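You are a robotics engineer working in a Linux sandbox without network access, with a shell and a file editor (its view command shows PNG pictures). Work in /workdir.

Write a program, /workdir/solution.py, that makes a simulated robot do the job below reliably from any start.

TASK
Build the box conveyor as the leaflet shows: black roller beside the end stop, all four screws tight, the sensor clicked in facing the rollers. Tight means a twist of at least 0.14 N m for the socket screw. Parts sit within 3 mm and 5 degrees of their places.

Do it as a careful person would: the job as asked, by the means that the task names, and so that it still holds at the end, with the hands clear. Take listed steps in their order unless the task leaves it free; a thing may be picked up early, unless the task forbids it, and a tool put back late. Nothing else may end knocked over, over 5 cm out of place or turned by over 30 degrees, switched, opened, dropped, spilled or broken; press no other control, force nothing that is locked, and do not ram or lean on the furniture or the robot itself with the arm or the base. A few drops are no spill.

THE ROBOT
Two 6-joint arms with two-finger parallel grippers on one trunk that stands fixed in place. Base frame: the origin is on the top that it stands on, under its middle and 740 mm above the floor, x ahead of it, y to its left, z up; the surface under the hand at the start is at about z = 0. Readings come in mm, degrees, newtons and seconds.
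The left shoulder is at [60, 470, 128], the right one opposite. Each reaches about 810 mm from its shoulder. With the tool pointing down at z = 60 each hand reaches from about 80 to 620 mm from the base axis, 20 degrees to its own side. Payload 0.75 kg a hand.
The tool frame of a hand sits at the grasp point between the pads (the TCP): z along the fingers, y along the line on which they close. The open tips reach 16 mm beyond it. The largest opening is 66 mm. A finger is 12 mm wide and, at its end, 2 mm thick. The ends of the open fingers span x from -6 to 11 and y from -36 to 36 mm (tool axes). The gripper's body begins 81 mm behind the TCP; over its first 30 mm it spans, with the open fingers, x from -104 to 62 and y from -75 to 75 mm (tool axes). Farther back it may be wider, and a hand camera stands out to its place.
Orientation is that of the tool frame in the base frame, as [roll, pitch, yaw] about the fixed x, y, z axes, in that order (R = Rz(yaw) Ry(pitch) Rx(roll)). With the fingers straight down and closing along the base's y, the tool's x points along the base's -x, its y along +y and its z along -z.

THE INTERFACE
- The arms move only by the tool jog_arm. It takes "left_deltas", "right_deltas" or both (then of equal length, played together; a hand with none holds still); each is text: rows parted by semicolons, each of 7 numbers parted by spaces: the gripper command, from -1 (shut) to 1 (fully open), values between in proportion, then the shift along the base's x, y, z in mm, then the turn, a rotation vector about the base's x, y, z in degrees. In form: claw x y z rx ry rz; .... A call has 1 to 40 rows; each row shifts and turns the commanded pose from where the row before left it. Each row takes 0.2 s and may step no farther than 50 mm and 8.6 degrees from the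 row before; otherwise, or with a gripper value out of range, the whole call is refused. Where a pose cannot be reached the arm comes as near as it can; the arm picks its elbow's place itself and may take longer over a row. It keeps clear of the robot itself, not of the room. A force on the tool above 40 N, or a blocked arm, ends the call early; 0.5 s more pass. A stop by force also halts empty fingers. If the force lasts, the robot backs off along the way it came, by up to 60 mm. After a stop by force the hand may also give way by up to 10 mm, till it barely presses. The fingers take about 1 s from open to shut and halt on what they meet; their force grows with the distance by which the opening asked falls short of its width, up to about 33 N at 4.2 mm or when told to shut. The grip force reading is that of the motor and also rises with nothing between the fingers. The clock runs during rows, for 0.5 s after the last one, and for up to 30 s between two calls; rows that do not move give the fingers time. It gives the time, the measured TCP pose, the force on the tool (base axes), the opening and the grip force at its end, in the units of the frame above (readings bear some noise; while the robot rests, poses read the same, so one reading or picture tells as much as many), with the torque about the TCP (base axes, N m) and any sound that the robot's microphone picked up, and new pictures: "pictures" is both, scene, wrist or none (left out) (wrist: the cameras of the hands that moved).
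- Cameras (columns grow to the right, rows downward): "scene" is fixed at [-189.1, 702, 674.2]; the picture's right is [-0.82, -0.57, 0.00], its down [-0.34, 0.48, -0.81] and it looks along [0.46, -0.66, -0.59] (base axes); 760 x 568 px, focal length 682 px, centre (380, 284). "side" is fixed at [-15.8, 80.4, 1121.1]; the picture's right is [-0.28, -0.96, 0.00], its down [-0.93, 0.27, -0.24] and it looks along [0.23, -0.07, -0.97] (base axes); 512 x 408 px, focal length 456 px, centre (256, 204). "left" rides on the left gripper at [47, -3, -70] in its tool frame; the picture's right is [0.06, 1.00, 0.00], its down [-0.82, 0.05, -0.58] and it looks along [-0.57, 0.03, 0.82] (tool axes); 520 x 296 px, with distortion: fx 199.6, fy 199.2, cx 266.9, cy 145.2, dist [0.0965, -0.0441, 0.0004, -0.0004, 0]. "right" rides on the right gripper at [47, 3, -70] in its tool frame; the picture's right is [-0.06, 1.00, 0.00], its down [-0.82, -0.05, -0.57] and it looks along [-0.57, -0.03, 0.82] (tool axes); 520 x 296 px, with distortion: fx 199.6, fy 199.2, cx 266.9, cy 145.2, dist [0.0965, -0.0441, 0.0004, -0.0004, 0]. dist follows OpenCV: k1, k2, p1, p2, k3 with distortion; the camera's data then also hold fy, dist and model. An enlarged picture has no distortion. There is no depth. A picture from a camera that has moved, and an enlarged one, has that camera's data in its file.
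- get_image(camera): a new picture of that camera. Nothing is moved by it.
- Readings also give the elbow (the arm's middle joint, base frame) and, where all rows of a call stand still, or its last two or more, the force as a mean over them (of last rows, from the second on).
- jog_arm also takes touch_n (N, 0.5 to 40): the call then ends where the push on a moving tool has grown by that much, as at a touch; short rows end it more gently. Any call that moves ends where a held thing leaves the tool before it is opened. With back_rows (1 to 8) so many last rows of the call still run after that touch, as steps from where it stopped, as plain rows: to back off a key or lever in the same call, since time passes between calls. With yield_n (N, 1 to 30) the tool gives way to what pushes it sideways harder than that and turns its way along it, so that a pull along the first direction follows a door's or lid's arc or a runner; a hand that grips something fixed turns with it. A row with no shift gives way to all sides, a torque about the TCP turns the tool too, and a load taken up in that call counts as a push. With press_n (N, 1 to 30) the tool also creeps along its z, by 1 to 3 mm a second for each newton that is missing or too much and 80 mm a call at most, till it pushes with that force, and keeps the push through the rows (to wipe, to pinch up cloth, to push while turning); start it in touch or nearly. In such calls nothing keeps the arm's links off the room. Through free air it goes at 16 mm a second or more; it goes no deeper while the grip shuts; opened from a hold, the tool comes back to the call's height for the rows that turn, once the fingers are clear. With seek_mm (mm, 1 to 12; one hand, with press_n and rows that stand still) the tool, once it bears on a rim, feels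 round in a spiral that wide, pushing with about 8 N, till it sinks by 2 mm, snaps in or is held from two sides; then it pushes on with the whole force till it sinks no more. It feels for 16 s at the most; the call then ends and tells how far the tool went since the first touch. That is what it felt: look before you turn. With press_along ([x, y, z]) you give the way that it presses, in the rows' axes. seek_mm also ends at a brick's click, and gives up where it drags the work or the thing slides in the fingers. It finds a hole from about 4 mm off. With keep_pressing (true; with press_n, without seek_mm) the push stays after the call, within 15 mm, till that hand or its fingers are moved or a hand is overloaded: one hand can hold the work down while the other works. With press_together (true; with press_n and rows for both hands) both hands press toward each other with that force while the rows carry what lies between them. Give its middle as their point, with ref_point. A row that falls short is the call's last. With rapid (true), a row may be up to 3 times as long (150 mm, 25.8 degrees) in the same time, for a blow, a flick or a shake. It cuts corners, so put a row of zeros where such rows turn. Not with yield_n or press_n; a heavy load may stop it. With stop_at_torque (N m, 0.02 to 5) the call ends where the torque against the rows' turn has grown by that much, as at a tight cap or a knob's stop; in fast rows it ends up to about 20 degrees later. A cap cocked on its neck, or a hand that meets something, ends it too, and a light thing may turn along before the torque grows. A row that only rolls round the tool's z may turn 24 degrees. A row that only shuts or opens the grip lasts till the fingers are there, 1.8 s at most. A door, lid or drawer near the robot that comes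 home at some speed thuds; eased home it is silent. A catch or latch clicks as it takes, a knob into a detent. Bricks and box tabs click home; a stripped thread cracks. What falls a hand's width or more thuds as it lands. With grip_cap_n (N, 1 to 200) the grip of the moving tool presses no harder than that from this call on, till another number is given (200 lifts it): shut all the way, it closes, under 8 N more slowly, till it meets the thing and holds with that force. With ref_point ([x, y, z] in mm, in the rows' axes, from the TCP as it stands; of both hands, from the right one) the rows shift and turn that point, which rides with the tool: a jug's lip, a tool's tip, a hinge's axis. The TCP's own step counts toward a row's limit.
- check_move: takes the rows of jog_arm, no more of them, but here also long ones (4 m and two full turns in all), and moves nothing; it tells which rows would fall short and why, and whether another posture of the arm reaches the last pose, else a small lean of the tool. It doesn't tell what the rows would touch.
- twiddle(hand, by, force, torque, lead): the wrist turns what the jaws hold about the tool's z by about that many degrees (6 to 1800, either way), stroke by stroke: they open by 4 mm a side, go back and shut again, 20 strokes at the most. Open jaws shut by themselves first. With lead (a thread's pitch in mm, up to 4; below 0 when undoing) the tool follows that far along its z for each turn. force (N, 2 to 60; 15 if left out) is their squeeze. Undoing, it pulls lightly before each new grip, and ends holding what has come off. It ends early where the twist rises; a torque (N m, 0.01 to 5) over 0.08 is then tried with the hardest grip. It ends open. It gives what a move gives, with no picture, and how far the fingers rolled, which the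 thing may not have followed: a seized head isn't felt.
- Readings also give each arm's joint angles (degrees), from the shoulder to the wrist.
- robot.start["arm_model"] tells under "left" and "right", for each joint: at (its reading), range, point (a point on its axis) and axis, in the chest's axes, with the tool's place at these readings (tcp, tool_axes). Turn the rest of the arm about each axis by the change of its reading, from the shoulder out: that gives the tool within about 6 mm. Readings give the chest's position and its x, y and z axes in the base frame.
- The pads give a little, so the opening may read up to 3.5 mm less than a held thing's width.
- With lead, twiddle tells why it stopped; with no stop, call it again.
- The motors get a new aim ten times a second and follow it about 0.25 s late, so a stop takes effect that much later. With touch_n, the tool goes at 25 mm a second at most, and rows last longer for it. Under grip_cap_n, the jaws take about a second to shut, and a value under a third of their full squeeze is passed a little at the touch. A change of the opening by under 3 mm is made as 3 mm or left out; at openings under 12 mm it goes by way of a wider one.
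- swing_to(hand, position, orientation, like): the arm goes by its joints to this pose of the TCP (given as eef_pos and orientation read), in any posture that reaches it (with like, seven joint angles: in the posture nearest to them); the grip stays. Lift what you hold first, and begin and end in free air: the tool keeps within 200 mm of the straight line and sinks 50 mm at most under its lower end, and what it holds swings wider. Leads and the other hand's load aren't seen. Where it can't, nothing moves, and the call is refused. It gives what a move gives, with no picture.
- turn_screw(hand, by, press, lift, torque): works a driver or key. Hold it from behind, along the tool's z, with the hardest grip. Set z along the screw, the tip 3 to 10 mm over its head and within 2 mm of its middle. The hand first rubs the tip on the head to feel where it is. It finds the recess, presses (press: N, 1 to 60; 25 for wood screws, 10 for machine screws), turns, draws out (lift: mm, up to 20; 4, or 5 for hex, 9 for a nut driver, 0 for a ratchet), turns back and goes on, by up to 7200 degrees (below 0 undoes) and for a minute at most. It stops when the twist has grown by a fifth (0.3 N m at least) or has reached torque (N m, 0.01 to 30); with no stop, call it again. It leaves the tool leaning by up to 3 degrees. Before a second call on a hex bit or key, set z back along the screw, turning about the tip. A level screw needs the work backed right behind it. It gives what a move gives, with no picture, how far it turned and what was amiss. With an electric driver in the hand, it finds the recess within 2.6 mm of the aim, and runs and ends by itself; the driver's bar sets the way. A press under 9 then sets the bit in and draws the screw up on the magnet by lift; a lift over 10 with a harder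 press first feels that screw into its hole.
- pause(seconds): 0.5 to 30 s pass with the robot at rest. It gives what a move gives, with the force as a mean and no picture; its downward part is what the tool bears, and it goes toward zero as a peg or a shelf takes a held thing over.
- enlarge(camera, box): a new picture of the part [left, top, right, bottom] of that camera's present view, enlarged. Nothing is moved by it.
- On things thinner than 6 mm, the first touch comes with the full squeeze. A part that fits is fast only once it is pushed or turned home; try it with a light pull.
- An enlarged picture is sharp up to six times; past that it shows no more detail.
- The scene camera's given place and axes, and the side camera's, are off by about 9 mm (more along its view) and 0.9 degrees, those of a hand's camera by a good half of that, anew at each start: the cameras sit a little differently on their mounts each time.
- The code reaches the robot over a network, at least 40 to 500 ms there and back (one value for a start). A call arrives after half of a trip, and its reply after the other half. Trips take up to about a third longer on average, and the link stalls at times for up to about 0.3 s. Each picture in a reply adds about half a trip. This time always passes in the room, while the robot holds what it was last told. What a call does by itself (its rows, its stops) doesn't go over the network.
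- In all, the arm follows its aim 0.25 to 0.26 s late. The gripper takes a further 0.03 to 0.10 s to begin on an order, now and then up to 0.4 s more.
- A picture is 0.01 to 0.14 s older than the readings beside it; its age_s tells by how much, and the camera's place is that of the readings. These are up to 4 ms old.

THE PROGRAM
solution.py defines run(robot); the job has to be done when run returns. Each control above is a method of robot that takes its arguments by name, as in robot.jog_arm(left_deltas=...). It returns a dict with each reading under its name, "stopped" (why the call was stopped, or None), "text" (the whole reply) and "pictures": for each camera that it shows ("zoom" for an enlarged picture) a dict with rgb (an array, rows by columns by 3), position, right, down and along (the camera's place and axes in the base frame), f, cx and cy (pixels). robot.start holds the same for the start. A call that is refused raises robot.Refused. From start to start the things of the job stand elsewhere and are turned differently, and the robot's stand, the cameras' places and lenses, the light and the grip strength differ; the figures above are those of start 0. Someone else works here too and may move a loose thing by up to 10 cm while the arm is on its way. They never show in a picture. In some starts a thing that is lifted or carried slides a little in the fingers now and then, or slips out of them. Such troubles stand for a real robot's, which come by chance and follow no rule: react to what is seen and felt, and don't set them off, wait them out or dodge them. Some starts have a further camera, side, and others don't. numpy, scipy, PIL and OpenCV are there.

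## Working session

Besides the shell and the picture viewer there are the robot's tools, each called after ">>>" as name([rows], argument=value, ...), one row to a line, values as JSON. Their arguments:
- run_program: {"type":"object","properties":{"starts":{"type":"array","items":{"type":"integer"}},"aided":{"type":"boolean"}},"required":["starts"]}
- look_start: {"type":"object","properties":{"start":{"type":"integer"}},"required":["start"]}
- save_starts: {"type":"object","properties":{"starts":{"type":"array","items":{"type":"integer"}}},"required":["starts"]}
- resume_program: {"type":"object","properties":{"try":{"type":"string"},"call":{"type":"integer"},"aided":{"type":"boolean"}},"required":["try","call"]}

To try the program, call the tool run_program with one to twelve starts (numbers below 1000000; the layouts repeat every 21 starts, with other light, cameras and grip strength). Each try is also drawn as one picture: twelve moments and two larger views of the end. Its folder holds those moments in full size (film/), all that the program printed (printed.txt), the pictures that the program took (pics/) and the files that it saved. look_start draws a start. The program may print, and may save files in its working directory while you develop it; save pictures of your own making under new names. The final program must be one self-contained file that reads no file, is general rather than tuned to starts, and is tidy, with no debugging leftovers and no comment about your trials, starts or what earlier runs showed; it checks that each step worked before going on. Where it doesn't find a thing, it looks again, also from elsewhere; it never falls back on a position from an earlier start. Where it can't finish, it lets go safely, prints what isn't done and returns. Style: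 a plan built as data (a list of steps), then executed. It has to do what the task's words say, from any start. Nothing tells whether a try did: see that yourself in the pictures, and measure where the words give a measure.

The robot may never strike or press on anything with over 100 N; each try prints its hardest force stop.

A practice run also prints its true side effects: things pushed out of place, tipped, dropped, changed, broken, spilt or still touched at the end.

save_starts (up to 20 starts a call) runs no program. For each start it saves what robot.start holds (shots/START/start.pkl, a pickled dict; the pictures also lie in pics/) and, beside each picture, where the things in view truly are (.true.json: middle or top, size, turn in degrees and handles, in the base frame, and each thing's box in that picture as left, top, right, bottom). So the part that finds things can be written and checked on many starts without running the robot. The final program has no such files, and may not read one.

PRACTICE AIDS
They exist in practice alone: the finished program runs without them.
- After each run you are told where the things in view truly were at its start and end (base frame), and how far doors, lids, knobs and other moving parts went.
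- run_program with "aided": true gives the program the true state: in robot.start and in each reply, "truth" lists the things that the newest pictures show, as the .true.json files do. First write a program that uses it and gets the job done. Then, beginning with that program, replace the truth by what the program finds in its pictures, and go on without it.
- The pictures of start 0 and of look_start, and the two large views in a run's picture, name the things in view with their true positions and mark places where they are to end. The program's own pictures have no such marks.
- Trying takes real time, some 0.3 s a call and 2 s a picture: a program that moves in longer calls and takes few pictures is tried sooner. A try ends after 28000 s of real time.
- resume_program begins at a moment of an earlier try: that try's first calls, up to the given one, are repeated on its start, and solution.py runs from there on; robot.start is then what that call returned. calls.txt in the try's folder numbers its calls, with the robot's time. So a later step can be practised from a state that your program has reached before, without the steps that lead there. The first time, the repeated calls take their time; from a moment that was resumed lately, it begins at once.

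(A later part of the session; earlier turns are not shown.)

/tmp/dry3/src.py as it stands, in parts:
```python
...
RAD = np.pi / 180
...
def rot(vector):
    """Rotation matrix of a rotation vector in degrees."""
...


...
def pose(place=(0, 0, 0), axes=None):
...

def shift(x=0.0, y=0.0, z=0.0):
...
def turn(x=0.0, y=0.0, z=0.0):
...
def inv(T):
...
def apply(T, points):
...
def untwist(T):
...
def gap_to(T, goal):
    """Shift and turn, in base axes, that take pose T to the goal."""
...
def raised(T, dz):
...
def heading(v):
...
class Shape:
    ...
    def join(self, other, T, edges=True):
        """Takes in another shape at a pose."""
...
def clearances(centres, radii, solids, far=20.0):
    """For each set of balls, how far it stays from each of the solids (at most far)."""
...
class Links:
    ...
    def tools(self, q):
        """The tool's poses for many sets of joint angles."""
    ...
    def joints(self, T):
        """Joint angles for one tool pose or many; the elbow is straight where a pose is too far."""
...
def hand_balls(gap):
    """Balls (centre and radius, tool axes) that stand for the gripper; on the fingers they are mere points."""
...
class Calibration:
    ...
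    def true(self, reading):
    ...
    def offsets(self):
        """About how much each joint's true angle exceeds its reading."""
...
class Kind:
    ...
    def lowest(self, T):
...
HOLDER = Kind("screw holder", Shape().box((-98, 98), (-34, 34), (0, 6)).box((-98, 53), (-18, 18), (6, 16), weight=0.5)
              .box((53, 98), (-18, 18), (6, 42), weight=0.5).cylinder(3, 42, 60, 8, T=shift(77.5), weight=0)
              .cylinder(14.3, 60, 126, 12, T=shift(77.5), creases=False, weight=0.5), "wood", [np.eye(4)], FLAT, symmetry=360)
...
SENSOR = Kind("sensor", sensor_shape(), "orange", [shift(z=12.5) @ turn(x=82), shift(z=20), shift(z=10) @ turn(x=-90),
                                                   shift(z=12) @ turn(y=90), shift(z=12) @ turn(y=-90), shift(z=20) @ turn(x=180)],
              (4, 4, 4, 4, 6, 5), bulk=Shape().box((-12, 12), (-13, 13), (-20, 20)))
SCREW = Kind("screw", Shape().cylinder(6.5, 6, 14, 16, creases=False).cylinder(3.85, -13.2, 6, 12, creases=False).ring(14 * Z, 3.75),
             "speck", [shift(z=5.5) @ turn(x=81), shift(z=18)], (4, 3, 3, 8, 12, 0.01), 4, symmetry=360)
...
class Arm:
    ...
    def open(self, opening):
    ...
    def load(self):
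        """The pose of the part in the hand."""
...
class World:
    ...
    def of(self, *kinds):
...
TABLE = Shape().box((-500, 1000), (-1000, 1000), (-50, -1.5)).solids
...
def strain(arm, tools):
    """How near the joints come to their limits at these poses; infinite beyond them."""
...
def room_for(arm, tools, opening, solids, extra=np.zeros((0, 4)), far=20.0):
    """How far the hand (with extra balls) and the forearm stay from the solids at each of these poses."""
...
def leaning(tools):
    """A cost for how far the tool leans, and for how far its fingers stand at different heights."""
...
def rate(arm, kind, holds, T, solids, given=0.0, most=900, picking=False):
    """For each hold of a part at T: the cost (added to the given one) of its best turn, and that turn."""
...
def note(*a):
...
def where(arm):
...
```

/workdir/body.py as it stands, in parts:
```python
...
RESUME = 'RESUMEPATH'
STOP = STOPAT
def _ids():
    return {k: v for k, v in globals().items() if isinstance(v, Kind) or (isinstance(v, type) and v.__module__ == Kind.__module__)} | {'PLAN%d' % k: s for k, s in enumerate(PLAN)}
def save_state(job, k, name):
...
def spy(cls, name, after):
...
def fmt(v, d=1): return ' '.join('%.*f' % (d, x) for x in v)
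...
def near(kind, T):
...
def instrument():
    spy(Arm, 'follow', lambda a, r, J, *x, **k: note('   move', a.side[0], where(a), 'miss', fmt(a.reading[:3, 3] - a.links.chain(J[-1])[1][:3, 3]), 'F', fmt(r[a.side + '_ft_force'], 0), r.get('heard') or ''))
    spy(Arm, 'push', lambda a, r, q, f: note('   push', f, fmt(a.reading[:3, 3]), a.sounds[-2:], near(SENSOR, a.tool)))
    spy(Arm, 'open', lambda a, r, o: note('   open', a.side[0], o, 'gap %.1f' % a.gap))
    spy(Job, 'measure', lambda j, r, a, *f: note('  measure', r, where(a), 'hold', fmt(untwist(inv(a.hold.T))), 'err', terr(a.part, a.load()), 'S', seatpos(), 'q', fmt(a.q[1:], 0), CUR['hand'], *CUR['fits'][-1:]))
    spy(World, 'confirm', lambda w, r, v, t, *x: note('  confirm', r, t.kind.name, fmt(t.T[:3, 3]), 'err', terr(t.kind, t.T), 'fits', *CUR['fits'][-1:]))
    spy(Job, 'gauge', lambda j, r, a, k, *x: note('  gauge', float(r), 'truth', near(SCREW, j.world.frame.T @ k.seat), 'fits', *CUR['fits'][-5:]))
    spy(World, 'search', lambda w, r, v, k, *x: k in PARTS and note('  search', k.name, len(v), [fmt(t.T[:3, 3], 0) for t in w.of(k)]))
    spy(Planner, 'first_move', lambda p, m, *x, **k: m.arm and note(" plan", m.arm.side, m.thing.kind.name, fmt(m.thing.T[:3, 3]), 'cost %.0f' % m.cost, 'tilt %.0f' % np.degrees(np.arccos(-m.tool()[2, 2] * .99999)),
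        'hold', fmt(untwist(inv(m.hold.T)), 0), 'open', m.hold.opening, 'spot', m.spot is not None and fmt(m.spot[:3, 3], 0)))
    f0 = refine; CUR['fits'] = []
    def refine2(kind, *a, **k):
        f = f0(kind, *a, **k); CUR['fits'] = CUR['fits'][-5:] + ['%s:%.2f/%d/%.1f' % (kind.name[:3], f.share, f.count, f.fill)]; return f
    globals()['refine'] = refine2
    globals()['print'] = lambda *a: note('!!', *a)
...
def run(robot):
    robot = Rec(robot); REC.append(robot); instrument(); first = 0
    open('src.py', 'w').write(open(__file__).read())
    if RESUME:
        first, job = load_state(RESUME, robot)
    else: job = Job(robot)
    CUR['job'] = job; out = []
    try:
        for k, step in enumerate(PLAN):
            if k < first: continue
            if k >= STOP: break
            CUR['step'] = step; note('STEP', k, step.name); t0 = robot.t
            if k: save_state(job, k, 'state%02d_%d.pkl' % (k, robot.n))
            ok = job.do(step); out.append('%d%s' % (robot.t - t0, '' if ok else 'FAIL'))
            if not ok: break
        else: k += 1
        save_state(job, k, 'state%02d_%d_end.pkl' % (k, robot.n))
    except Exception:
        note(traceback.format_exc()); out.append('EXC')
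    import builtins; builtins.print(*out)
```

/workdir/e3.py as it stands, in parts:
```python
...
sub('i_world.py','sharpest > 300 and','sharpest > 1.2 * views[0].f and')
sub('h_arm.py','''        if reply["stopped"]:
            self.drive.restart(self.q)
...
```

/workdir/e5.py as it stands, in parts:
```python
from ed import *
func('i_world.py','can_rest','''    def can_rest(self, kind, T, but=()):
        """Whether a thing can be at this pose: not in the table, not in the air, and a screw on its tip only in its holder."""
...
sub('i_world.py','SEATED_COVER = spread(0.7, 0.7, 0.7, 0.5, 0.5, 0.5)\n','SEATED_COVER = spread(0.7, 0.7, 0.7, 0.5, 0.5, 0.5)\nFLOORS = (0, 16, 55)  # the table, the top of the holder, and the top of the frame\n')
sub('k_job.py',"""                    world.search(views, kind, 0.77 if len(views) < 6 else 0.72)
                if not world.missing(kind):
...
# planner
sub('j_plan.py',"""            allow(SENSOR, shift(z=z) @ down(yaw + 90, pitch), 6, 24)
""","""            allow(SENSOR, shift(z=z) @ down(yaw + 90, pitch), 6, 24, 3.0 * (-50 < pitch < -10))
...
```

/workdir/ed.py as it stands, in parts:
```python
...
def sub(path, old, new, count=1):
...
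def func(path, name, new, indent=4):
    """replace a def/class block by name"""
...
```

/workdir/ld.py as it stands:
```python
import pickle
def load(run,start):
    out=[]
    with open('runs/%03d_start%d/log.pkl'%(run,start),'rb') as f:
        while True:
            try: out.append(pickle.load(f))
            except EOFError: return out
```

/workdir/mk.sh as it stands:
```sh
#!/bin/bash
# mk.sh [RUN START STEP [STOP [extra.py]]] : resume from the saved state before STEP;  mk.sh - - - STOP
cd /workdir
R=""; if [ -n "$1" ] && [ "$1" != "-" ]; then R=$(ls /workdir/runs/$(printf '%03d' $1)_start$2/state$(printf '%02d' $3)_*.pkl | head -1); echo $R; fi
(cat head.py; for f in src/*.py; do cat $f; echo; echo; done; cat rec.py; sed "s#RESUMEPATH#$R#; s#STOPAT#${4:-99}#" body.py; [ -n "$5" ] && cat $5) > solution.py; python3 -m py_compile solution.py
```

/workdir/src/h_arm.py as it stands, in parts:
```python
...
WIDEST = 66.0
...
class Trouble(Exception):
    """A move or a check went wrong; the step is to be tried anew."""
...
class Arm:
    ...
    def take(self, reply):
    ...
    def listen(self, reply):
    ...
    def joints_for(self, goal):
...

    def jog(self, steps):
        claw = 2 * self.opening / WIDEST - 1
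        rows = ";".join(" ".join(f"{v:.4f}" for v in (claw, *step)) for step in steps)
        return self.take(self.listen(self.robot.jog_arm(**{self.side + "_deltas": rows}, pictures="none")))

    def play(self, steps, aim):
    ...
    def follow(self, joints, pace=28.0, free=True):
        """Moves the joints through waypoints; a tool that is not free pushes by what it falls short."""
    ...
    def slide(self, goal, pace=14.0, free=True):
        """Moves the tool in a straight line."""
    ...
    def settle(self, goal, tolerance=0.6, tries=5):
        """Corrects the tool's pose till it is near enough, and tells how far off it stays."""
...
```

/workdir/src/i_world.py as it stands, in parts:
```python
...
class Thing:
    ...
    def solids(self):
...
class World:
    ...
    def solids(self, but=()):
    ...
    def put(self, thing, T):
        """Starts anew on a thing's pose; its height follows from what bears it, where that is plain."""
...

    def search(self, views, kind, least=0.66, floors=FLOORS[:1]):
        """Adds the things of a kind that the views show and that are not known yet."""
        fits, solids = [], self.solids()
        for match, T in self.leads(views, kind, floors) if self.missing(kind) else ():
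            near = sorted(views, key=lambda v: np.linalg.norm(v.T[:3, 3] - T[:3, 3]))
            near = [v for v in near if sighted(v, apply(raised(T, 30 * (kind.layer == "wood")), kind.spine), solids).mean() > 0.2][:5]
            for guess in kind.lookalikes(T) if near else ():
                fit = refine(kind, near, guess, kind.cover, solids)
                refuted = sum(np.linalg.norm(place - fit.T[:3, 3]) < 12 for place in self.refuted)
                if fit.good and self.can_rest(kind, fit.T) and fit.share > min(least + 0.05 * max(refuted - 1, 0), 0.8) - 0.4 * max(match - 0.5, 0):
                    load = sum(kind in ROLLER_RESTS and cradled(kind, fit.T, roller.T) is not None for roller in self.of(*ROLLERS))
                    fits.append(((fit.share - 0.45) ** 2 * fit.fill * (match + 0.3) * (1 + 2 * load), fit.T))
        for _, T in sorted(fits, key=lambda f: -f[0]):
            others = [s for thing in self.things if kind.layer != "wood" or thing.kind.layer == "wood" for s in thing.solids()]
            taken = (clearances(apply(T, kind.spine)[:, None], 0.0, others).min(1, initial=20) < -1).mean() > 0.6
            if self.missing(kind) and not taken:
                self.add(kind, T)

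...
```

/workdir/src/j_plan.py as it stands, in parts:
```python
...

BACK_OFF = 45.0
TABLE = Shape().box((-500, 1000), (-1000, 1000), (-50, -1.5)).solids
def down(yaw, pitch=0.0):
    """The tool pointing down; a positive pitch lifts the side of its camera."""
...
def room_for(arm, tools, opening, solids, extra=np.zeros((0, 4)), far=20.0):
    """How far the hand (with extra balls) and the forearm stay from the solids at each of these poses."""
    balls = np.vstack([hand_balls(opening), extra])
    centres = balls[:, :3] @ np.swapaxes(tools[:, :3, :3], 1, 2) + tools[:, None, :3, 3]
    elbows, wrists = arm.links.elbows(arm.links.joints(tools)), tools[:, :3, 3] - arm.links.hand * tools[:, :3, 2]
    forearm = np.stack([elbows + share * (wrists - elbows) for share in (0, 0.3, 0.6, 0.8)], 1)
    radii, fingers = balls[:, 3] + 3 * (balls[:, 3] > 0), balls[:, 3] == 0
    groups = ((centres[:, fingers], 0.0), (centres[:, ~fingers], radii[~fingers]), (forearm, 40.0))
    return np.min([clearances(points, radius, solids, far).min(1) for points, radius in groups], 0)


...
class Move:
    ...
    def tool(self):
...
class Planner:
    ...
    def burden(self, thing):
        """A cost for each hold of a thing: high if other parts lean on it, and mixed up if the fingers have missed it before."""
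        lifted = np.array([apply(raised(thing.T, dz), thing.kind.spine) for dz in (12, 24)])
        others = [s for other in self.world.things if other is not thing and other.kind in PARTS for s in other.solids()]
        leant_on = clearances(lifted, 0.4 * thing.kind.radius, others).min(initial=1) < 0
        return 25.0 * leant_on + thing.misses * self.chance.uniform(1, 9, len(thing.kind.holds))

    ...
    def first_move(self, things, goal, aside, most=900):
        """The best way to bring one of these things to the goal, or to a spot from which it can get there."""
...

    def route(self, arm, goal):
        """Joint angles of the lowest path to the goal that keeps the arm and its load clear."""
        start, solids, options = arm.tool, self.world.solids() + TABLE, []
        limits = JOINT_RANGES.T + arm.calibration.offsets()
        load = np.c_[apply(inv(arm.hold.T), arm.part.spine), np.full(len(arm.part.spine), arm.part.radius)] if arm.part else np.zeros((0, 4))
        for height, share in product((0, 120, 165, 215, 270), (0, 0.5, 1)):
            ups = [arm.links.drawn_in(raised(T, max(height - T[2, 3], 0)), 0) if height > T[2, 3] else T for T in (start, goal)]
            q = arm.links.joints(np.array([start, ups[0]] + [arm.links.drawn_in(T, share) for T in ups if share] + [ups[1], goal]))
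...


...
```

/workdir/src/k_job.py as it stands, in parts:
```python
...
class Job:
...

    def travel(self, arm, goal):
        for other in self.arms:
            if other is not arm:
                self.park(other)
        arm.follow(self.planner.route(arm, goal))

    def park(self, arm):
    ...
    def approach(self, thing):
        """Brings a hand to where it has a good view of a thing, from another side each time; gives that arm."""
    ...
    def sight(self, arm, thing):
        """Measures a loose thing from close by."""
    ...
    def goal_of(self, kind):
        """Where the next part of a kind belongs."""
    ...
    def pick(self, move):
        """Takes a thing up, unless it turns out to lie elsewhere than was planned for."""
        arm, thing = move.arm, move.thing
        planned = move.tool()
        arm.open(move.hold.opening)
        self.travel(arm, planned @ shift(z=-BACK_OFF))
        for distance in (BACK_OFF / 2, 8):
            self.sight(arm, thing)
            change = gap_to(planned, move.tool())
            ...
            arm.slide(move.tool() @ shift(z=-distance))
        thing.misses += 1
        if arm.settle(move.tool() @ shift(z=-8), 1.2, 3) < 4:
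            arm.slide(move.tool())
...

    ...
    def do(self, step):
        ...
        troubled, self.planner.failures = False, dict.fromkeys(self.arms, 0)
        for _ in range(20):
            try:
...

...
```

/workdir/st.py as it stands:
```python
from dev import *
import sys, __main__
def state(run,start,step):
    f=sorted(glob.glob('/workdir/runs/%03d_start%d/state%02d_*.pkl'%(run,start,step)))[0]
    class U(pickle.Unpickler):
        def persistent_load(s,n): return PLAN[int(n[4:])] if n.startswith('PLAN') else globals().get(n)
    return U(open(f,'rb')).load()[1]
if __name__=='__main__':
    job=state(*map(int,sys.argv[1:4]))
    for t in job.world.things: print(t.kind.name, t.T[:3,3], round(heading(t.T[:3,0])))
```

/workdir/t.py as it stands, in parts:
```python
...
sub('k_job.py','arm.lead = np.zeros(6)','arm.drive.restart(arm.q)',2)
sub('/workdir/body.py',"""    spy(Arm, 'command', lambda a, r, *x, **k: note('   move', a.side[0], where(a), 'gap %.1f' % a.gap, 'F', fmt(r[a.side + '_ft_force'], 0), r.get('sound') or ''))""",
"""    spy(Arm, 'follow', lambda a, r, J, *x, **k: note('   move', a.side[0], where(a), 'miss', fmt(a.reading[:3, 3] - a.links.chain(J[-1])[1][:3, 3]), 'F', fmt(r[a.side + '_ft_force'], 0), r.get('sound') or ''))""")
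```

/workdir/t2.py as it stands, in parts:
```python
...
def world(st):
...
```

```bash
cd /workdir && cat > t11.py <<'E'
from st import *
job=state(27,11,17); w=job.world; s=w.of(SCREW)[0]; arm=job.arms[1]; solids=w.solids([s]); T=s.T
print('wall',w.room[-2][1][:,1].max(),'holder',w.of(HOLDER)[0].T[:3,3],heading(w.of(HOLDER)[0].T[:3,0]),'driver',apply(w.of(HOLDER)[0].T,(77.5,0,0)),arm.calibration.offsets())
kind=SCREW; holds=kind.holds
turns=np.array(kind.turns); tools=((T@turns)[None]@np.array([h.T for h in holds])[:,None])
cost=leaning(tools); ch=np.nonzero(np.isfinite(cost)); tt=tools[ch]
st_=strain(arm,tt); ok=np.isfinite(st_); print(len(tt),ok.sum())
rows=[]
for k in np.flatnonzero(ok):
    h=holds[ch[0][k]]; ways=np.array([tt[k],tt[k]@shift(z=-22),tt[k]@shift(z=-45),raised(tt[k],22),raised(tt[k],45)])
    r=room_for(arm,ways,h.opening,solids,far=8.); rt=room_for(arm,tt[k][None],h.opening,TABLE)[0]
    per=[room_for(arm,ways,h.opening,[so],far=8.).min() for so in solids] if r.min()>-8 else [0]
    rows.append((min(r.min(),2*rt),r,rt,np.argmin(per),(arm.links.joints(tt[k])-arm.calibration.offsets()).round(),strain(arm,ways).max(),untwist(inv(h.T)).round(),h.opening))
for r in sorted(rows,key=lambda r:-r[0])[:14]: print(*r)
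print([(i,so[1].mean(0).round()) for i,so in enumerate(solids) if i in {r[3] for r in rows}])
C=pickle.load(open('cand.pkl','rb')); print(C[0][2], arm.links.joints(C[0][2]))
E
python3 t11.py
```

```text
wall -680.0 holder [ 245.68 -469.34   -0.34] -102.34628268771446 driver [ 229.11 -545.04    0.56] [-1.19 -0.52  0.32  1.89  2.36 -2.7 ]
552 300
-9.184945983686973 [-9.18  3.04 -3.84  1.54  7.34] 2.8370227269437933 0 [ -57.   -3.  142.   19.   51. -131.] 28.0 [  2.   0.  14. -99.   0.   0.] 42.5
-9.184945983686973 [-9.18  3.04 -3.84  1.54  7.4 ] 2.869635198727142 0 [ -57.   -3.  142.   19.   51. -131.] 28.0 [  2.   0.  14. -99.   0.   0.] 35.5
-9.800479168075299 [-0.93 -2.91 -9.8  -0.83  3.67] -1.1614637715828202 0 [-59.  -4. 143.  19.  51. -42.] 28.0 [-8.  0. 13.  0. 99.  0.] 28
-9.800479168075299 [-0.93 -2.91 -9.8  -0.83  3.67] 0.02086975143050651 0 [-59.  -4. 143.  19.  51. -42.] 28.0 [-8.  0. 13.  0. 99.  0.] 21
-10.399238298780801 [ -0.33  -3.51 -10.4   -0.24   3.07] 0.720872932301365 0 [-59.  -4. 143.  19.  52. -42.] 28.0 [-8.  0. 15.  0. 99.  0.] 28
-10.399238298780801 [ -0.33  -3.51 -10.4   -0.24   3.07] 1.9032064553146917 0 [-59.  -4. 143.  19.  52. -42.] 28.0 [-8.  0. 15.  0. 99.  0.] 21
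-10.591678556317149 [-10.59   2.93  -3.39   0.13   5.94] 1.4252701990306562 0 [ -57.   -2.  142.   20.   51. -131.] 28.0 [  2.  -0.  12. -99.   0.   0.] 42.5
-10.591678556317149 [-10.59   2.93  -3.39   0.13   6.  ] 1.457882670814005 0 [ -57.   -2.  142.   20.   51. -131.] 28.0 [  2.  -0.  12. -99.   0.   0.] 35.5
-11.371821865468462 [-11.37  -9.56   2.88 -10.37  -2.5 ] 3.285871368981624 0 [-48. -10. 145.  10.  47. -27.] 28.0 [-8.  0. 15.  0. 99.  0.] 28
-11.371821865468462 [-11.37  -9.56   5.87 -10.37  -0.76] 3.8861583245669458 0 [-48. -10. 145.  10.  47. -27.] 28.0 [-8.  0. 15.  0. 99.  0.] 21
-11.585281155768286 [-11.54  -9.73   2.58 -11.59  -2.67] 1.315512397593146 0 [-48.  -9. 145.  10.  46. -27.] 28.0 [-8.  0. 13.  0. 99.  0.] 28
-11.585281155768286 [-11.54  -9.73   5.57 -11.59  -0.93] 1.9157993531784676 0 [-48.  -9. 145.  10.  46. -27.] 28.0 [-8.  0. 13.  0. 99.  0.] 21
-12.992281903446582 [-12.99  -5.92  -5.82  -5.92  -5.82] 4.933435701439585 0 [-35. -11. 145.  -2.  43.  83.] 28.0 [   2.   -0.   14.    0. -137.  117.] 42.5
-12.992281903446582 [-12.99  -5.25  -5.23  -5.25  -5.23] 4.933436291434788 0 [-35. -11. 145.  -2.  43.  83.] 28.0 [   2.   -0.   14.    0. -137.  117.] 35.5
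[(0, array([-0.,  0., 22.]))]
[[  -0.9     0.4     0.16  178.46]
 [   0.43    0.85    0.3  -569.74]
 [  -0.01    0.33   -0.94   16.57]
 [   0.      0.      0.      1.  ]] [-61.22  -2.33 142.02  20.38  53.22 -50.16]
```

```bash
cd /workdir && cat > t8.py <<'E'
from st import *
job=state(27,11,17); w=job.world; s=w.of(SCREW)[0]; arm=job.arms[1]; solids=w.solids([s]); T0=s.T
t=time.time()
for dy in (45,30,15,0,-15,-30,-45):
    row=[]
    for dx in (-30,-15,0,15,30,45):
        c=[]
        for yaw in (0,45,90,135,180,-90):
            T=shift(dx,dy)@pose(T0[:3,3],rot((0,0,yaw))@T0[:3,:3])
            v=rate(arm,SCREW,SCREW.holds,T,solids,0.0,3000,True)[0].min(); c.append('%2.0f'%v if np.isfinite(v) else ' .')
        row.append(' '.join(c))
    print('%4d'%dy,' | '.join(row))
print((time.time()-t)/252)
E
python3 t8.py; python3 pv.py 27 11 3 520 1120 1130 1140 2>&1 | tail -2; grep -n 'confirm' runs/027_start11/notes.txt | tail -5
```

```text
  45  .  .  .  .  .  . |  .  .  .  . 45 19 | 22 49 41  .  . 43 |  .  .  .  .  .  . |  .  .  .  .  .  . |  .  .  .  .  .  .
  30  .  .  .  .  .  . |  .  .  .  .  . 43 |  .  .  .  .  .  . |  .  .  .  .  .  . |  .  .  .  .  .  . |  .  .  .  .  .  .
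  15  .  . 38  . 35  . | 47  . 29  .  .  . |  .  .  .  .  .  . |  .  .  .  .  .  . |  .  .  .  .  .  . |  .  .  .  .  .  .
   0  . 33 33  . 33 35 |  . 38 43  . 41 36 |  . 30 36  . 36  . |  . 34  .  .  .  . |  .  .  .  .  .  . |  .  .  .  .  .  .
 -15 31 30 31  . 29 14 | 33 30 30  . 37  . |  .  5 31  .  .  . |  .  6  .  . 40  . |  .  .  .  .  .  . |  .  .  . 16  .  .
 -30 13  8 32 29 36 32 |  .  7  . 28 35 31 | 37 11  . 29  . 32 |  . 35  . 31 38  . |  . 35  .  .  .  . |  . 14  . 22 21  .
 -45 12 30 10 29 29 15 | 41 10 31  6 31 31 | 36 18  . 18 36 34 |  .  5  .  5 36 34 |  . 10 21 15  .  . | 18  4 19  9  .  .
0.3272450575752864
      ~~~~~~~~~~~~~~~~~~~~~~~~~~~~~~~~~~^^^
IndexError: list index out of range
929:1188 1952s   confirm True screw 186.2 -559.8 6.3 err -10.8 0.2 1.3 fits scr:0.81/183/1.0
934:1193 1959s   confirm True screw 186.5 -559.9 6.3 err -10.5 0.1 1.3 fits scr:0.81/184/1.0
939:1198 1966s   confirm True screw 186.4 -559.7 6.3 err -10.6 0.3 1.3 fits scr:0.82/182/1.0
944:1203 1973s   confirm True screw 186.5 -559.8 6.3 err -10.5 0.2 1.3 fits scr:0.81/180/1.0
949:1208 1980s   confirm True screw 186.4 -559.9 6.2 err -10.6 0.1 1.2 fits scr:0.81/186/1.0
```

```bash
cd /workdir && for s in 0 3 4 9 11 13 14 16; do echo "-- $s: $(tail -1 runs/027_start$s/printed.txt | cut -c1-150)"; grep '!!' runs/027_start$s/notes.txt | cut -d' ' -f4- | uniq -c | cut -c5-90; done; grep -h 'not in the fingers' runs/02[0-7]*/notes.txt | cut -d' ' -f4- | sort | uniq -c
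```

```text
-- 0: 95 59 46 53 48 49 35 51 122 47 39 35 144 47 140 45 142 80 147 42 423FAIL
  1 set the sensor: the sensor is not where it was
  1 set the sensor: the right arm was stopped: stopped in row 2 (right hand): the forc
-- 3: 97 0 77 51 48 39 42 61 81 46 544 133 177 78 159 195 152 684FAIL
  1 seat rail 2: the left arm was stopped: stopped in row 16 (left hand): the held thi
  3 seat rail 2: no rail is in sight
  1 set screw 1: the screw is not where it was
  1 tighten screw 1: the screw cannot be made out in its hole
  1 set screw 2: the screw is not where it was
 20 set screw 4: the screw is not where it was
-- 4: 85 0 75 39 39 49 43 90 69 56 49 31 146 44 142 71 131 86 142 33 172 18 4
  1 seat rail 1: the fingers missed the rail
  1 seat rail 2: the fingers missed the rail
  1 set screw 3: the screw is not where it was
-- 9: 101 66 53 46 46 57 45 40 91 197 42 37 178 59 402 52 174 1715FAIL
  2 set screw 4: the fingers missed the screw
  3 set screw 4: the screw is not where it was
  1 set screw 4: no screw is in sight
  3 set screw 4: the screw is not where it was
  2 set screw 4: no screw is in sight
-- 11: 95 0 98 51 36 43 42 48 79 84 54 42 158 236 156 427 176 148FAIL
  3 set screw 2: the screw is not where it was
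  6 set screw 3: the screw is not where it was
 20 set screw 4: no hand can get hold of the screw
-- 13: 96 244FAIL
  1 clear the frame: no hand can get hold of the screw
  1 clear the frame: the fingers missed the screw
 18 clear the frame: no hand can get hold of the screw
-- 14: 91 0 86 52 34 37 30 43 79 37 31 46 171 44 235 123 140 292 187 41 93 21 4
  1 tighten screw 1: the screw cannot be made out in its hole
  1 tighten screw 2: the screw cannot be made out in its hole
  1 set screw 3: the screw is not where it was
  1 set screw 4: the screw is not where it was
  1 set screw 4: no hand can get hold of the screw
-- 16: 95 61 43 59 59 47 34 55 98 44 64 43 171 51 172 47 151 55 183 44 1523FAIL
  1 set the sensor: the sensor is not where it was
 10 set the sensor: no sensor is in sight
```

```bash
cd /workdir && python3 - <<'E'
from ed import *
# oracle
sub('h_arm.py','''    def jog(self, steps):
        claw = 2 * self.opening / WIDEST - 1
        rows = ";".join(" ".join(f"{v:.4f}" for v in (claw, *step)) for step in steps)
        return self.take(self.listen(self.robot.jog_arm(**{self.side + "_deltas": rows}, pictures="none")))
''','''    def rows(self, steps):
        claw = 2 * self.opening / WIDEST - 1
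        return {self.side + "_deltas": ";".join(" ".join(f"{v:.4f}" for v in (claw, *step)) for step in steps)}

    def jog(self, steps):
        return self.take(self.listen(self.robot.jog_arm(**self.rows(steps), pictures="none")))

    def check(self, joints):
        """Asks the robot about a path that folds the arm close to its own base."""
        if max(q[2] for q in joints) > 132:
            path = [q for a, b in zip([self.q] + joints, joints) for q in np.linspace(a, b, 5)[1:]]
            poses = [self.drive.aim, *self.links.tools(np.array(path))]
            answer = self.robot.check_move(**self.rows([gap_to(a, b) for a, b in zip(poses, poses[1:])]))["text"]
            if any(float(mm) > 3 for mm in re.findall(r"short by ([\\d.]+) mm", answer)):
                raise Trouble(f"the {self.side} hand cannot get there")
''')
sub('k_job.py','''    def travel(self, arm, goal):
        for other in self.arms:
            if other is not arm:
                self.park(other)
        arm.follow(self.planner.route(arm, goal))
''','''    def travel(self, arm, goal, *beyond):
        """Takes a hand to a goal, if it can also go on from there through the poses beyond."""
        for other in self.arms:
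            if other is not arm:
                self.park(other)
        route = self.planner.route(arm, goal)
        arm.check(route + [arm.joints_for(T) for T in beyond])
        arm.follow(route)
''')
sub('k_job.py','''        planned = move.tool()
        arm.open(move.hold.opening)
        self.travel(arm, planned @ shift(z=-BACK_OFF))
''','''        planned = move.tool()
        thing.misses += 0.5
        arm.open(move.hold.opening)
        self.travel(arm, planned @ shift(z=-BACK_OFF), planned, raised(planned, BACK_OFF))
''')
sub('k_job.py','''        thing.misses += 1
        if arm.settle''','''        thing.misses += 0.5
        if arm.settle''')
sub('j_plan.py','thing.misses * self.chance','int(thing.misses) * self.chance')
func('k_job.py','fetch','''
def rake(self, thing):
    """Sweeps a small thing a little way with the shut fingers, to where it is easier to get hold of."""
    arm, hold, sweep = self.planner.rake(thing)
    arm.open(0)
    self.travel(arm, thing.T @ hold @ shift(z=-BACK_OFF), thing.T @ hold, sweep @ thing.T @ hold)
    start = thing.T @ hold
    arm.slide(start @ shift(z=-15))
    arm.settle(start @ shift(z=-15), 1.0, 3)
    arm.slide(raised(start, -4), pace=4, free=False)
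    arm.slide(raised(sweep @ start, -4), pace=4, free=False)
    arm.slide(raised(sweep @ start, BACK_OFF))
    self.world.put(thing, sweep @ thing.T)
    thing.misses = 0
    self.sight(self.approach(thing), thing)

def fetch(self, things, aside=False):
    """Takes up one of the things; one that offers no good hold is looked at closely, and then swept into the open."""
    move = self.planner.first_move(things, self.goal_of(things[0].kind), aside)
    thing = move.thing or min(things, key=lambda each: each.misses)
    stubborn = thing.misses >= (2 if move.arm else 1) and self.world.lies_loose(thing)
    if move.arm and not stubborn and (thing.confirmed or thing.kind is not SENSOR):
        return self.pick(move)
    self.sight(self.approach(thing), thing)
    if stubborn:
        return self.rake(thing)
    thing.misses += move.arm is None
''')
sub('i_world.py','''    def search(self, views''','''    def lies_loose(self, thing):
        """Whether a thing is small and lies on the table or on the floor of the frame."""
        return thing.kind.length < 110 and thing.kind.lowest(thing.T) < 10 and not (thing.kind is SCREW and thing.T[2, 2] > 0.7)

    def search(self, views''')
sub('j_plan.py','''    def route(self, arm, goal):''','''    def rake(self, thing):
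        """The best arm, pose of its shut fingers behind or on a thing (in the thing's axes), and shift by which to sweep it."""
        kind, solids, options = thing.kind, self.world.solids([thing]), []
        spine = apply(thing.T, kind.spine)
        point = spine[-1] if kind is SCREW else spine.mean(0)
        high = [solid for solid in solids if solid[1][:, 2].max() > point[2]]
        for way in np.array([rot(angle * Z) @ X for angle in range(0, 360, 20)]):
            sweep = shift(*SWEEP * way)
            free = clearances(np.array([spine + d * way for d in (10, 20, SWEEP + 10)]), kind.radius, high).min(1)
            if free.min() < -3:
                continue
            holds = min(rate(arm, kind, kind.holds, sweep @ thing.T, solids, most=200)[0].min() for arm in self.arms)
            behind, yaw, pitch, slant = self.chance.uniform((0, -180, -35, -30), (90, 180, 35, 30), (400, 4)).T
            tips = point + np.outer(np.cos(behind * RAD), kind.radius * Z) - np.outer(np.sin(behind * RAD), (kind.radius + 4) * way)
            tools = np.array([shift(*tip) @ down(*angles) @ turn(x=s) @ shift(-2.4, 0, -16) for tip, *angles, s in zip(tips, yaw, pitch, slant)])
            ways = np.array([tools @ shift(z=-BACK_OFF), tools @ shift(z=-BACK_OFF / 2), tools, sweep @ tools, raised(sweep @ tools, BACK_OFF)])
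            for arm in self.arms:
                cost = strain(arm, ways).max(0) + leaning(tools) / 2 - behind / 10 - free[-1] / 2 + min(holds, 45) / 2
                best = np.argsort(cost)[:100]
                room = room_for(arm, ways[:, best].reshape(-1, 4, 4), 0.0, high, far=12.0).reshape(5, -1).min(0)
                cost = np.where(room > 2, cost[best] + 50 / np.maximum(room, 2), np.inf)
                options.append((cost.min(), arm, inv(thing.T) @ tools[best[cost.argmin()]], sweep))
        cost, *best = min(options, key=lambda option: option[0], default=[np.inf])
        if np.isinf(cost):
            raise Trouble(f"no hand can get at the {kind.name}")
        return best

    def route(self, arm, goal):''')
sub('j_plan.py','BACK_OFF = 45.0','BACK_OFF, SWEEP = 45.0, 30.0')
sub('k_job.py','for _ in range(20):','for _ in range(40):')
E
cat > t12.py <<'E'
from st import *
for a,idx in (((27,11,17),0),((27,13,1),None)):
    job=state(*a); w=job.world
    for s in w.of(SCREW):
        if s.T[2,2]>.7: continue
        for k in range(2):
            t=time.time(); m=job.planner.first_move([s],job.goal_of(SCREW),False)
            try:
                arm,hold,sweep=job.planner.rake(s); T=s.T@hold
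                print(a,s.T[:3,3],'pick %.0f'%m.cost,arm.side,arm.joints_for(T).round(),'tip',apply(T,(2.4,0,16))-apply(s.T,SCREW.spine[-1]),'way',sweep[:2,3],'z',T[:3,2],'%.1fs'%(time.time()-t))
            except Trouble as e: print(a,e)
E
python3 t12.py
```

```text
(27, 11, 17) no hand can get at the screw
(27, 11, 17) no hand can get at the screw
(27, 13, 1) [ 302.02 -130.58   12.62] pick inf left [-62.  59.  46. -29.  49.  59.] tip [-0.19 -1.07  6.48] way [ 5.21 29.54] z [-0.1  -0.52 -0.85] 3.2s
(27, 13, 1) [ 302.02 -130.58   12.62] pick inf left [-69.  57.  48.   1.  45. -63.] tip [ 0.09 -0.53  6.5 ] way [-5.21 29.54] z [ 0.23 -0.4  -0.89] 3.1s
(27, 13, 1) [ 183.24 -121.93    5.93] pick 12 right [ 71.  27. 100.  -3.  62. 131.] tip [  1.83 -10.35   0.1 ] way [-5.21 29.54] z [ 0.   -0.16 -0.99] 1.9s
(27, 13, 1) [ 183.24 -121.93    5.93] pick 12 right [ 74.  31.  94.  -9.  66. 148.] tip [5.25 9.09 0.3 ] way [-15.   -25.98] z [ 0.09 -0.21 -0.97] 1.8s
```

```bash
cd /workdir && cat > t13.py <<'E'
from st import *
job=state(27,11,17); w=job.world; s=w.of(SCREW)[0]; arm=job.arms[1]; solids=w.solids([s]); rng=np.random.default_rng(0)
tip=apply(s.T,SCREW.spine[-1])+6.5*Z
P=rng.uniform((-180,-45,-45),(180,45,45),(20000,3))
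tools=np.array([shift(*tip)@down(a,b)@turn(x=c)@shift(-2.4,0,-16) for a,b,c in P])
st_=strain(arm,tools); ok=np.isfinite(st_); print(ok.mean())
tools,P=tools[ok],P[ok]
R=np.array([room_for(arm,t,0.,solids,far=12.) for t in (tools,tools@shift(z=-22),tools@shift(z=-45),raised(tools,22),raised(tools,45),shift(0,-15)@tools,shift(0,-30)@tools)]).T
for k in np.argsort(-R[:,[0,3,4]].min(1))[:14]:
    per=[room_for(arm,tools[k][None],0.,[so],far=12.)[0] for so in solids]
    print(P[k].round(),R[k].round(1),(arm.links.joints(tools[k])-arm.calibration.offsets()).round(),arm.joints_for(tools[k]).round(),solids[np.argmin(per)][1].mean(0).round())
print((R[:,[0,3,4]].min(1)>2).mean(),(R[:,:3].min(1)>2).mean())
E
python3 t13.py
```

```text
0.551
[ 76. -19.  11.] [10.5 12.  10.7 12.  12.   7.4 -7.6] [ -64.  -10.  146.   22.   53. -153.] [ -64.  -11.  146.   22.   53. -152.] [ 246. -469.    3.]
[ 78. -20.  13.] [ 10.4  11.4   5.8  12.   12.    3.4 -11.6] [ -67.   -9.  146.   24.   54. -158.] [ -67.  -10.  146.   24.   54. -157.] [ 246. -469.    3.]
[ 76. -22.  10.] [ 10.2   3.2  -4.   10.2  10.2  -4.8 -19.8] [ -67.   -7.  144.   24.   55. -156.] [ -66.   -7.  144.   23.   55. -155.] [ 250. -730.  500.]
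[ 65. -25.   9.] [ 10.1   4.8  -2.3  11.5  11.5  -3.5 -18.5] [ -71.   -7.  146.   27.   55. -151.] [ -70.   -8.  146.   26.   55. -150.] [ 246. -469.    3.]
[ 80. -20.   7.] [ 10.1   3.8  -3.3  10.7  10.7  -4.3 -19.3] [ -61.   -7.  143.   20.   55. -152.] [ -61.   -7.  143.   19.   55. -151.] [ 246. -469.    3.]
[ 65. -20.   7.] [ 9.5 12.  11.5 12.  12.   5.6 -6.9] [ -64.  -10.  146.   22.   53. -142.] [ -63.  -11.  145.   22.   53. -141.] [ 229. -544.   94.]
[-157.   24.    8.] [  9.4   7.8   1.3  12.   12.   -0.9 -15.9] [-71.  -8. 146.  26.  54.  68.] [-71.  -8. 146.  26.  54.  68.] [ 246. -469.    3.]
[-159.   21.    8.] [ 9.1 12.   8.6 11.4 12.   5.2 -9.8] [-67. -10. 146.  23.  53.  76.] [-67. -10. 146.  23.  53.  76.] [ 246. -469.    3.]
[-155.   24.    9.] [  8.4   1.6  -5.5   8.4   8.4  -6.6 -21.6] [-71.  -6. 145.  25.  55.  65.] [-71.  -6. 145.  25.  55.  66.] [ 250. -730.  500.]
[ 74. -21.   5.] [  8.3   1.2  -6.3   8.3   8.3  -6.7 -21.7] [ -61.   -6.  142.   19.   56. -146.] [ -60.   -6.  142.   19.   56. -145.] [ 250. -730.  500.]
[-172.   14.   16.] [  8.2   2.3  -4.8   9.1   9.1  -5.9 -20.9] [-63.  -6. 143.  19.  55.  95.] [-63.  -6. 143.  19.  55.  95.] [ 246. -469.    3.]
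[-12. -14. -18.] [ 8.1 12.  11.  12.  12.   7.3 -7.7] [-66. -10. 146.  24.  52. -71.] [-65. -10. 146.  24.  53. -71.] [ 246. -469.    3.]
[ -6. -13. -18.] [  8.1   8.8   2.2  12.   12.   -0.  -15. ] [-64.  -8. 144.  22.  54. -75.] [-64.  -8. 144.  22.  54. -74.] [ 246. -469.    3.]
[178.  13.  19.] [  8.1   1.9  -5.3   8.8   8.8  -6.2 -21.2] [-65.  -6. 144.  22.  55. 101.] [-66.  -7. 144.  21.  55. 101.] [ 246. -469.    3.]
0.010254083484573503 0.004083484573502722
```

```bash
cd /workdir && cat > t14.py <<'E'
from st import *
job=state(27,11,17); w=job.world; s=w.of(SCREW)[0]; arm=job.arms[1]; solids=w.solids([s]); rng=np.random.default_rng(0)
for dx in (0,10):
  T=shift(dx)@s.T
  P=rng.uniform((-180,-115,-12),(180,115,12),(60000,3))
  tools=np.array([T@turn(z=a)@shift(z=10)@turn(x=c)@down(0,b)@shift(-2,0,4-16) for a,b,c in P])
  ok=np.isfinite(leaning(tools)); tools,P=tools[ok],P[ok]
  ok=np.isfinite(strain(arm,tools)); tools,P=tools[ok],P[ok]
  b=tools@shift(z=-15)
  R=np.array([room_for(arm,t,21.,solids,far=12.) for t in (tools,b,raised(b,30),raised(tools,22),raised(tools,45))]+[2*room_for(arm,tools,21.,TABLE)]).T
  print(len(R),(R.min(1)>.8).sum(),((R.min(1)>.8)&(abs(P[:,2])<3)).sum())
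  for k in np.argsort(-R.min(1))[:6]:
    print(P[k].round(),R[k].round(1),arm.joints_for(tools[k]).round())
E
python3 t14.py; grep -n -i 'driver\|holder' runs/027_start11/printed.txt | head; python3 - <<'E'
import json,glob
for f in glob.glob('/workdir/shots/11/pics/*.true.json'):
    d=json.load(open(f)); d=d if isinstance(d,list) else d.get('things',d)
    print(f,[(t['name'],t.get('centre') or t.get('top')) for t in d if 'roller' not in t['name']])
E
```

```text
2878 15 3
[77. 78.  8.] [ 3.4  6.  10.3  3.3  7.6  3.1] [-55.  -9. 146.  17.  47. -46.]
[-105.  -87.  -11.] [2.6 4.8 5.  2.5 2.5 2.5] [-52.  -3. 141.  12.  53. 137.]
[74. 77.  7.] [ 5.1  9.7 12.   6.4  9.4  1.9] [-59.  -8. 145.  20.  49. -50.]
[72. 78.  3.] [3.6 6.6 7.8 3.5 9.6 1.7] [-59.  -6. 144.  20.  50. -47.]
[71. 80.  4.] [2.5 6.  6.  2.4 9.5 1.6] [-59.  -5. 143.  20.  51. -47.]
[74. 77. 12.] [ 6.  12.  12.   9.5 11.4  1.6] [-59.  -7. 145.  20.  49. -55.]
3186 1 0
[-110.  -82.  -11.] [1.3 2.4 2.4 2.3 2.4 1.1] [-58.  -2. 142.  19.  52. 128.]
[72. 76. 12.] [1.4 6.7 8.4 3.  3.4 0.8] [-59.  -6. 144.  23.  49. -57.]
[-110.  -84.   -6.] [0.  0.6 0.6 0.2 0.5 1.4] [-56.  -1. 141.  17.  53. 136.]
[70. 74.  7.] [ 1.3  9.5 10.   5.1  6.5 -0. ] [-62.  -6. 145.  26.  49. -56.]
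[70. 75. 12.] [ 1.8  9.7 10.2  5.7  5.8 -0.1] [-61.  -4. 144.  25.  50. -60.]
[68. 79.  7.] [-0.1  2.1  2.1 -0.1  4.6  0.3] [-60.  -2. 142.  23.  51. -52.]
/workdir/shots/11/pics/000_side.true.json [('guide rail', [384.0, -92.0, 14.0]), ('guide rail', [479.0, -78.0, 19.0]), ('end stop', [428.0, -319.0, 16.0]), ('socket screw', [264.0, -429.0, 18.0]), ('socket screw', [89.0, -318.0, 5.0]), ('socket screw', [197.0, -560.0, 5.0]), ('box sensor', [341.0, -313.0, 11.0]), ('rail rest', [449.0, -77.0, 6.0])]
/workdir/shots/11/pics/000_scene.true.json [('guide rail', [384.0, -92.0, 14.0]), ('guide rail', [479.0, -78.0, 19.0]), ('end stop', [428.0, -319.0, 16.0]), ('socket screw', [264.0, -429.0, 18.0]), ('socket screw', [89.0, -318.0, 5.0]), ('socket screw', [197.0, -560.0, 5.0]), ('box sensor', [341.0, -313.0, 11.0]), ('rail rest', [449.0, -77.0, 6.0])]
/workdir/shots/11/pics/000_right.true.json [('guide rail', [384.0, -92.0, 14.0]), ('guide rail', [479.0, -78.0, 19.0]), ('end stop', [428.0, -319.0, 16.0]), ('socket screw', [264.0, -429.0, 18.0]), ('socket screw', [89.0, -318.0, 5.0]), ('socket screw', [197.0, -560.0, 5.0]), ('box sensor', [341.0, -313.0, 11.0]), ('rail rest', [449.0, -77.0, 6.0])]
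/workdir/shots/11/pics/000_left.true.json [('guide rail', [384.0, -92.0, 14.0]), ('guide rail', [479.0, -78.0, 19.0]), ('end stop', [428.0, -319.0, 16.0]), ('socket screw', [264.0, -429.0, 18.0]), ('socket screw', [89.0, -318.0, 5.0]), ('socket screw', [197.0, -560.0, 5.0]), ('box sensor', [341.0, -313.0, 11.0]), ('rail rest', [449.0, -77.0, 6.0])]
```

```bash
cd /workdir && python3 - <<'E'
from ed import *
func('j_plan.py','rake','''
def rake(self, thing, count=24000):
    """The best arm, pose of its shut fingers behind or on a thing (in the thing's axes), and shift by which to sweep it."""
    kind, solids, options = thing.kind, self.world.solids([thing]), []
    spine = apply(thing.T, kind.spine)
    point = spine[-1] if kind is SCREW else spine.mean(0)
    high = [solid for solid in solids if solid[1][:, 2].max() > point[2]]
    angle, length, behind, *angles = self.chance.uniform((0, 15, 0, 0, 145, -30), (360, 35, 90, 360, 215, 30), (count, 6)).T
    way, tools = np.c_[np.cos(angle * RAD), np.sin(angle * RAD), 0 * angle], np.tile(np.eye(4), (count, 1, 1))
    tools[:, :3, :3] = Rotation.from_euler("ZYX", np.transpose(angles), degrees=True).as_matrix()
    tools[:, :3, 3] = point + np.outer(np.cos(behind * RAD), kind.radius * Z) - (kind.radius + 4) * np.sin(behind * RAD)[:, None] * way
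    tools = tools @ shift(-2.4, 0, -16)
    ends = tools.copy()
    ends[:, :3, 3] += length[:, None] * way
    free = np.array([clearances(spine + (k * length[:, None] * way)[:, None], kind.radius, high).min(1) for k in (0.5, 1.3)])
    for arm in self.arms:
        cost = np.where(free.min(0) > -2, leaning(tools) / 2 - behind / 10 - free[1] / 2 - length / 4, np.inf)
        room = np.full(count, 12.0)
        for poses in (tools, ends, raised(tools, BACK_OFF), raised(ends, BACK_OFF)):
            left = np.flatnonzero(np.isfinite(cost) & (room > 2))
            cost[left] += strain(arm, poses[left]) / 4
            left = left[np.isfinite(cost[left])]
            room[left] = np.minimum(room[left], room_for(arm, poses[left], 0.0, high, far=12.0))
        cost = np.where(room > 2, cost + 50 / np.maximum(room, 2), np.inf)
        for k in np.argsort(cost)[:min(8, np.isfinite(cost).sum())]:
            sweep = ends[k] @ inv(tools[k])
            holds = min(rate(each, kind, kind.holds, sweep @ thing.T, solids)[0].min() for each in self.arms)
            options.append((cost[k] + min(holds, 45) / 2, arm, inv(thing.T) @ tools[k], sweep))
    if not options:
        raise Trouble(f"no hand can get at the {kind.name}")
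    return min(options, key=lambda option: option[0])[1:]
''')
sub('j_plan.py','BACK_OFF, SWEEP = 45.0, 30.0','BACK_OFF = 45.0')
sub('j_plan.py','''    balls = np.vstack([hand_balls(opening), extra])
''','''    if len(tools) > 1000:
        return np.hstack([room_for(arm, half, opening, solids, extra, far) for half in np.array_split(tools, 2)])
    balls = np.vstack([hand_balls(opening), extra])
''')
func('k_job.py','rake','''
def rake(self, thing):
    """Sweeps a small thing a little way with the shut fingers, to where it is easier to get hold of."""
    arm, hold, sweep = self.planner.rake(thing)
    start = thing.T @ hold
    arm.open(0)
    self.travel(arm, raised(start, BACK_OFF), start, sweep @ start)
    arm.settle(raised(start, 15), 1.0, 4)
    arm.slide(raised(start, -4), pace=4, free=False)
    arm.slide(raised(sweep @ start, -4), pace=4, free=False)
    arm.slide(raised(sweep @ start, BACK_OFF))
    self.world.put(thing, sweep @ thing.T)
    thing.misses = 0
    self.sight(self.approach(thing), thing)
''')
E
python3 t12.py
```

```text
(27, 11, 17) [ 187.19 -560.6     5.93] pick inf right [-51.  -6. 141.   9.  55. 124.] tip [-7.59  5.77  2.74] way [ 22.53 -17.11] z [-0.    0.28 -0.96] 3.0s
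(27, 11, 17) [ 187.19 -560.6     5.93] pick inf right [-51.  -8. 142.  11.  54. 127.] tip [0.19 0.08 6.51] way [-20.45  -8.64] z [ 0.05  0.24 -0.97] 2.8s
(27, 13, 1) [ 302.02 -130.58   12.62] pick inf right [  60.   46.   69.   -9.   89. -146.] tip [-0.04 -1.62  6.43] way [ 0.78 34.51] z [-0.06 -0.41 -0.91] 5.7s
(27, 13, 1) [ 302.02 -130.58   12.62] pick inf right [56. 43. 72. -2. 83. 52.] tip [-0.41 -2.42  6.33] way [ 5.73 33.98] z [-0.13 -0.28 -0.95] 5.7s
(27, 13, 1) [ 183.24 -121.93    5.93] pick 12 right [  73.   21.  109.   -8.   45. -142.] tip [7.16 7.69 0.07] way [-22.53 -24.19] z [ 0.13  0.08 -0.99] 3.6s
(27, 13, 1) [ 183.24 -121.93    5.93] pick 12 right [ 71.  23. 105.  -2.  49.  72.] tip [ 0.43 10.5   0.05] way [ -1.43 -34.8 ] z [ 0.05  0.04 -1.  ] 3.6s
```

```bash
cd /workdir && python3 - <<'E'
from ed import *
sub('/workdir/body.py',"STOP = STOPAT\n","STOP = STOPAT\nSKIP = [SKIPLIST]\n")
sub('/workdir/body.py',"            if k < first: continue\n","            if k < first or k in SKIP: continue\n")
sub('/workdir/body.py',"    f0 = refine;","    spy(Planner, 'rake', lambda p, r, t: note(' rake', r[0].side, fmt(t.T[:3, 3]), 'way', fmt(r[2][:2, 3]), 'truth', near(t.kind, t.T)))\n    f0 = refine;")
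sub('/workdir/body.py',"    try:\n        for k, step","    for t in job.world.things: t.confirmed = getattr(t, 'confirmed', False)\n    try:\n        for k, step")
sub('/workdir/mk.sh','s#STOPAT#${4:-99}#"','s#STOPAT#${4:-99}#; s#SKIPLIST#$SKIP#"')
E
SKIP='*range(2,20)' ./mk.sh; (for i in $(seq 40); do sleep 15; top -bn1 | sed -n '8,12p' | awk '{printf "%s:%s:%s ",$12,$9,$10}'; echo; done > top.log 2>&1 &)
```

```text
(no output)
```

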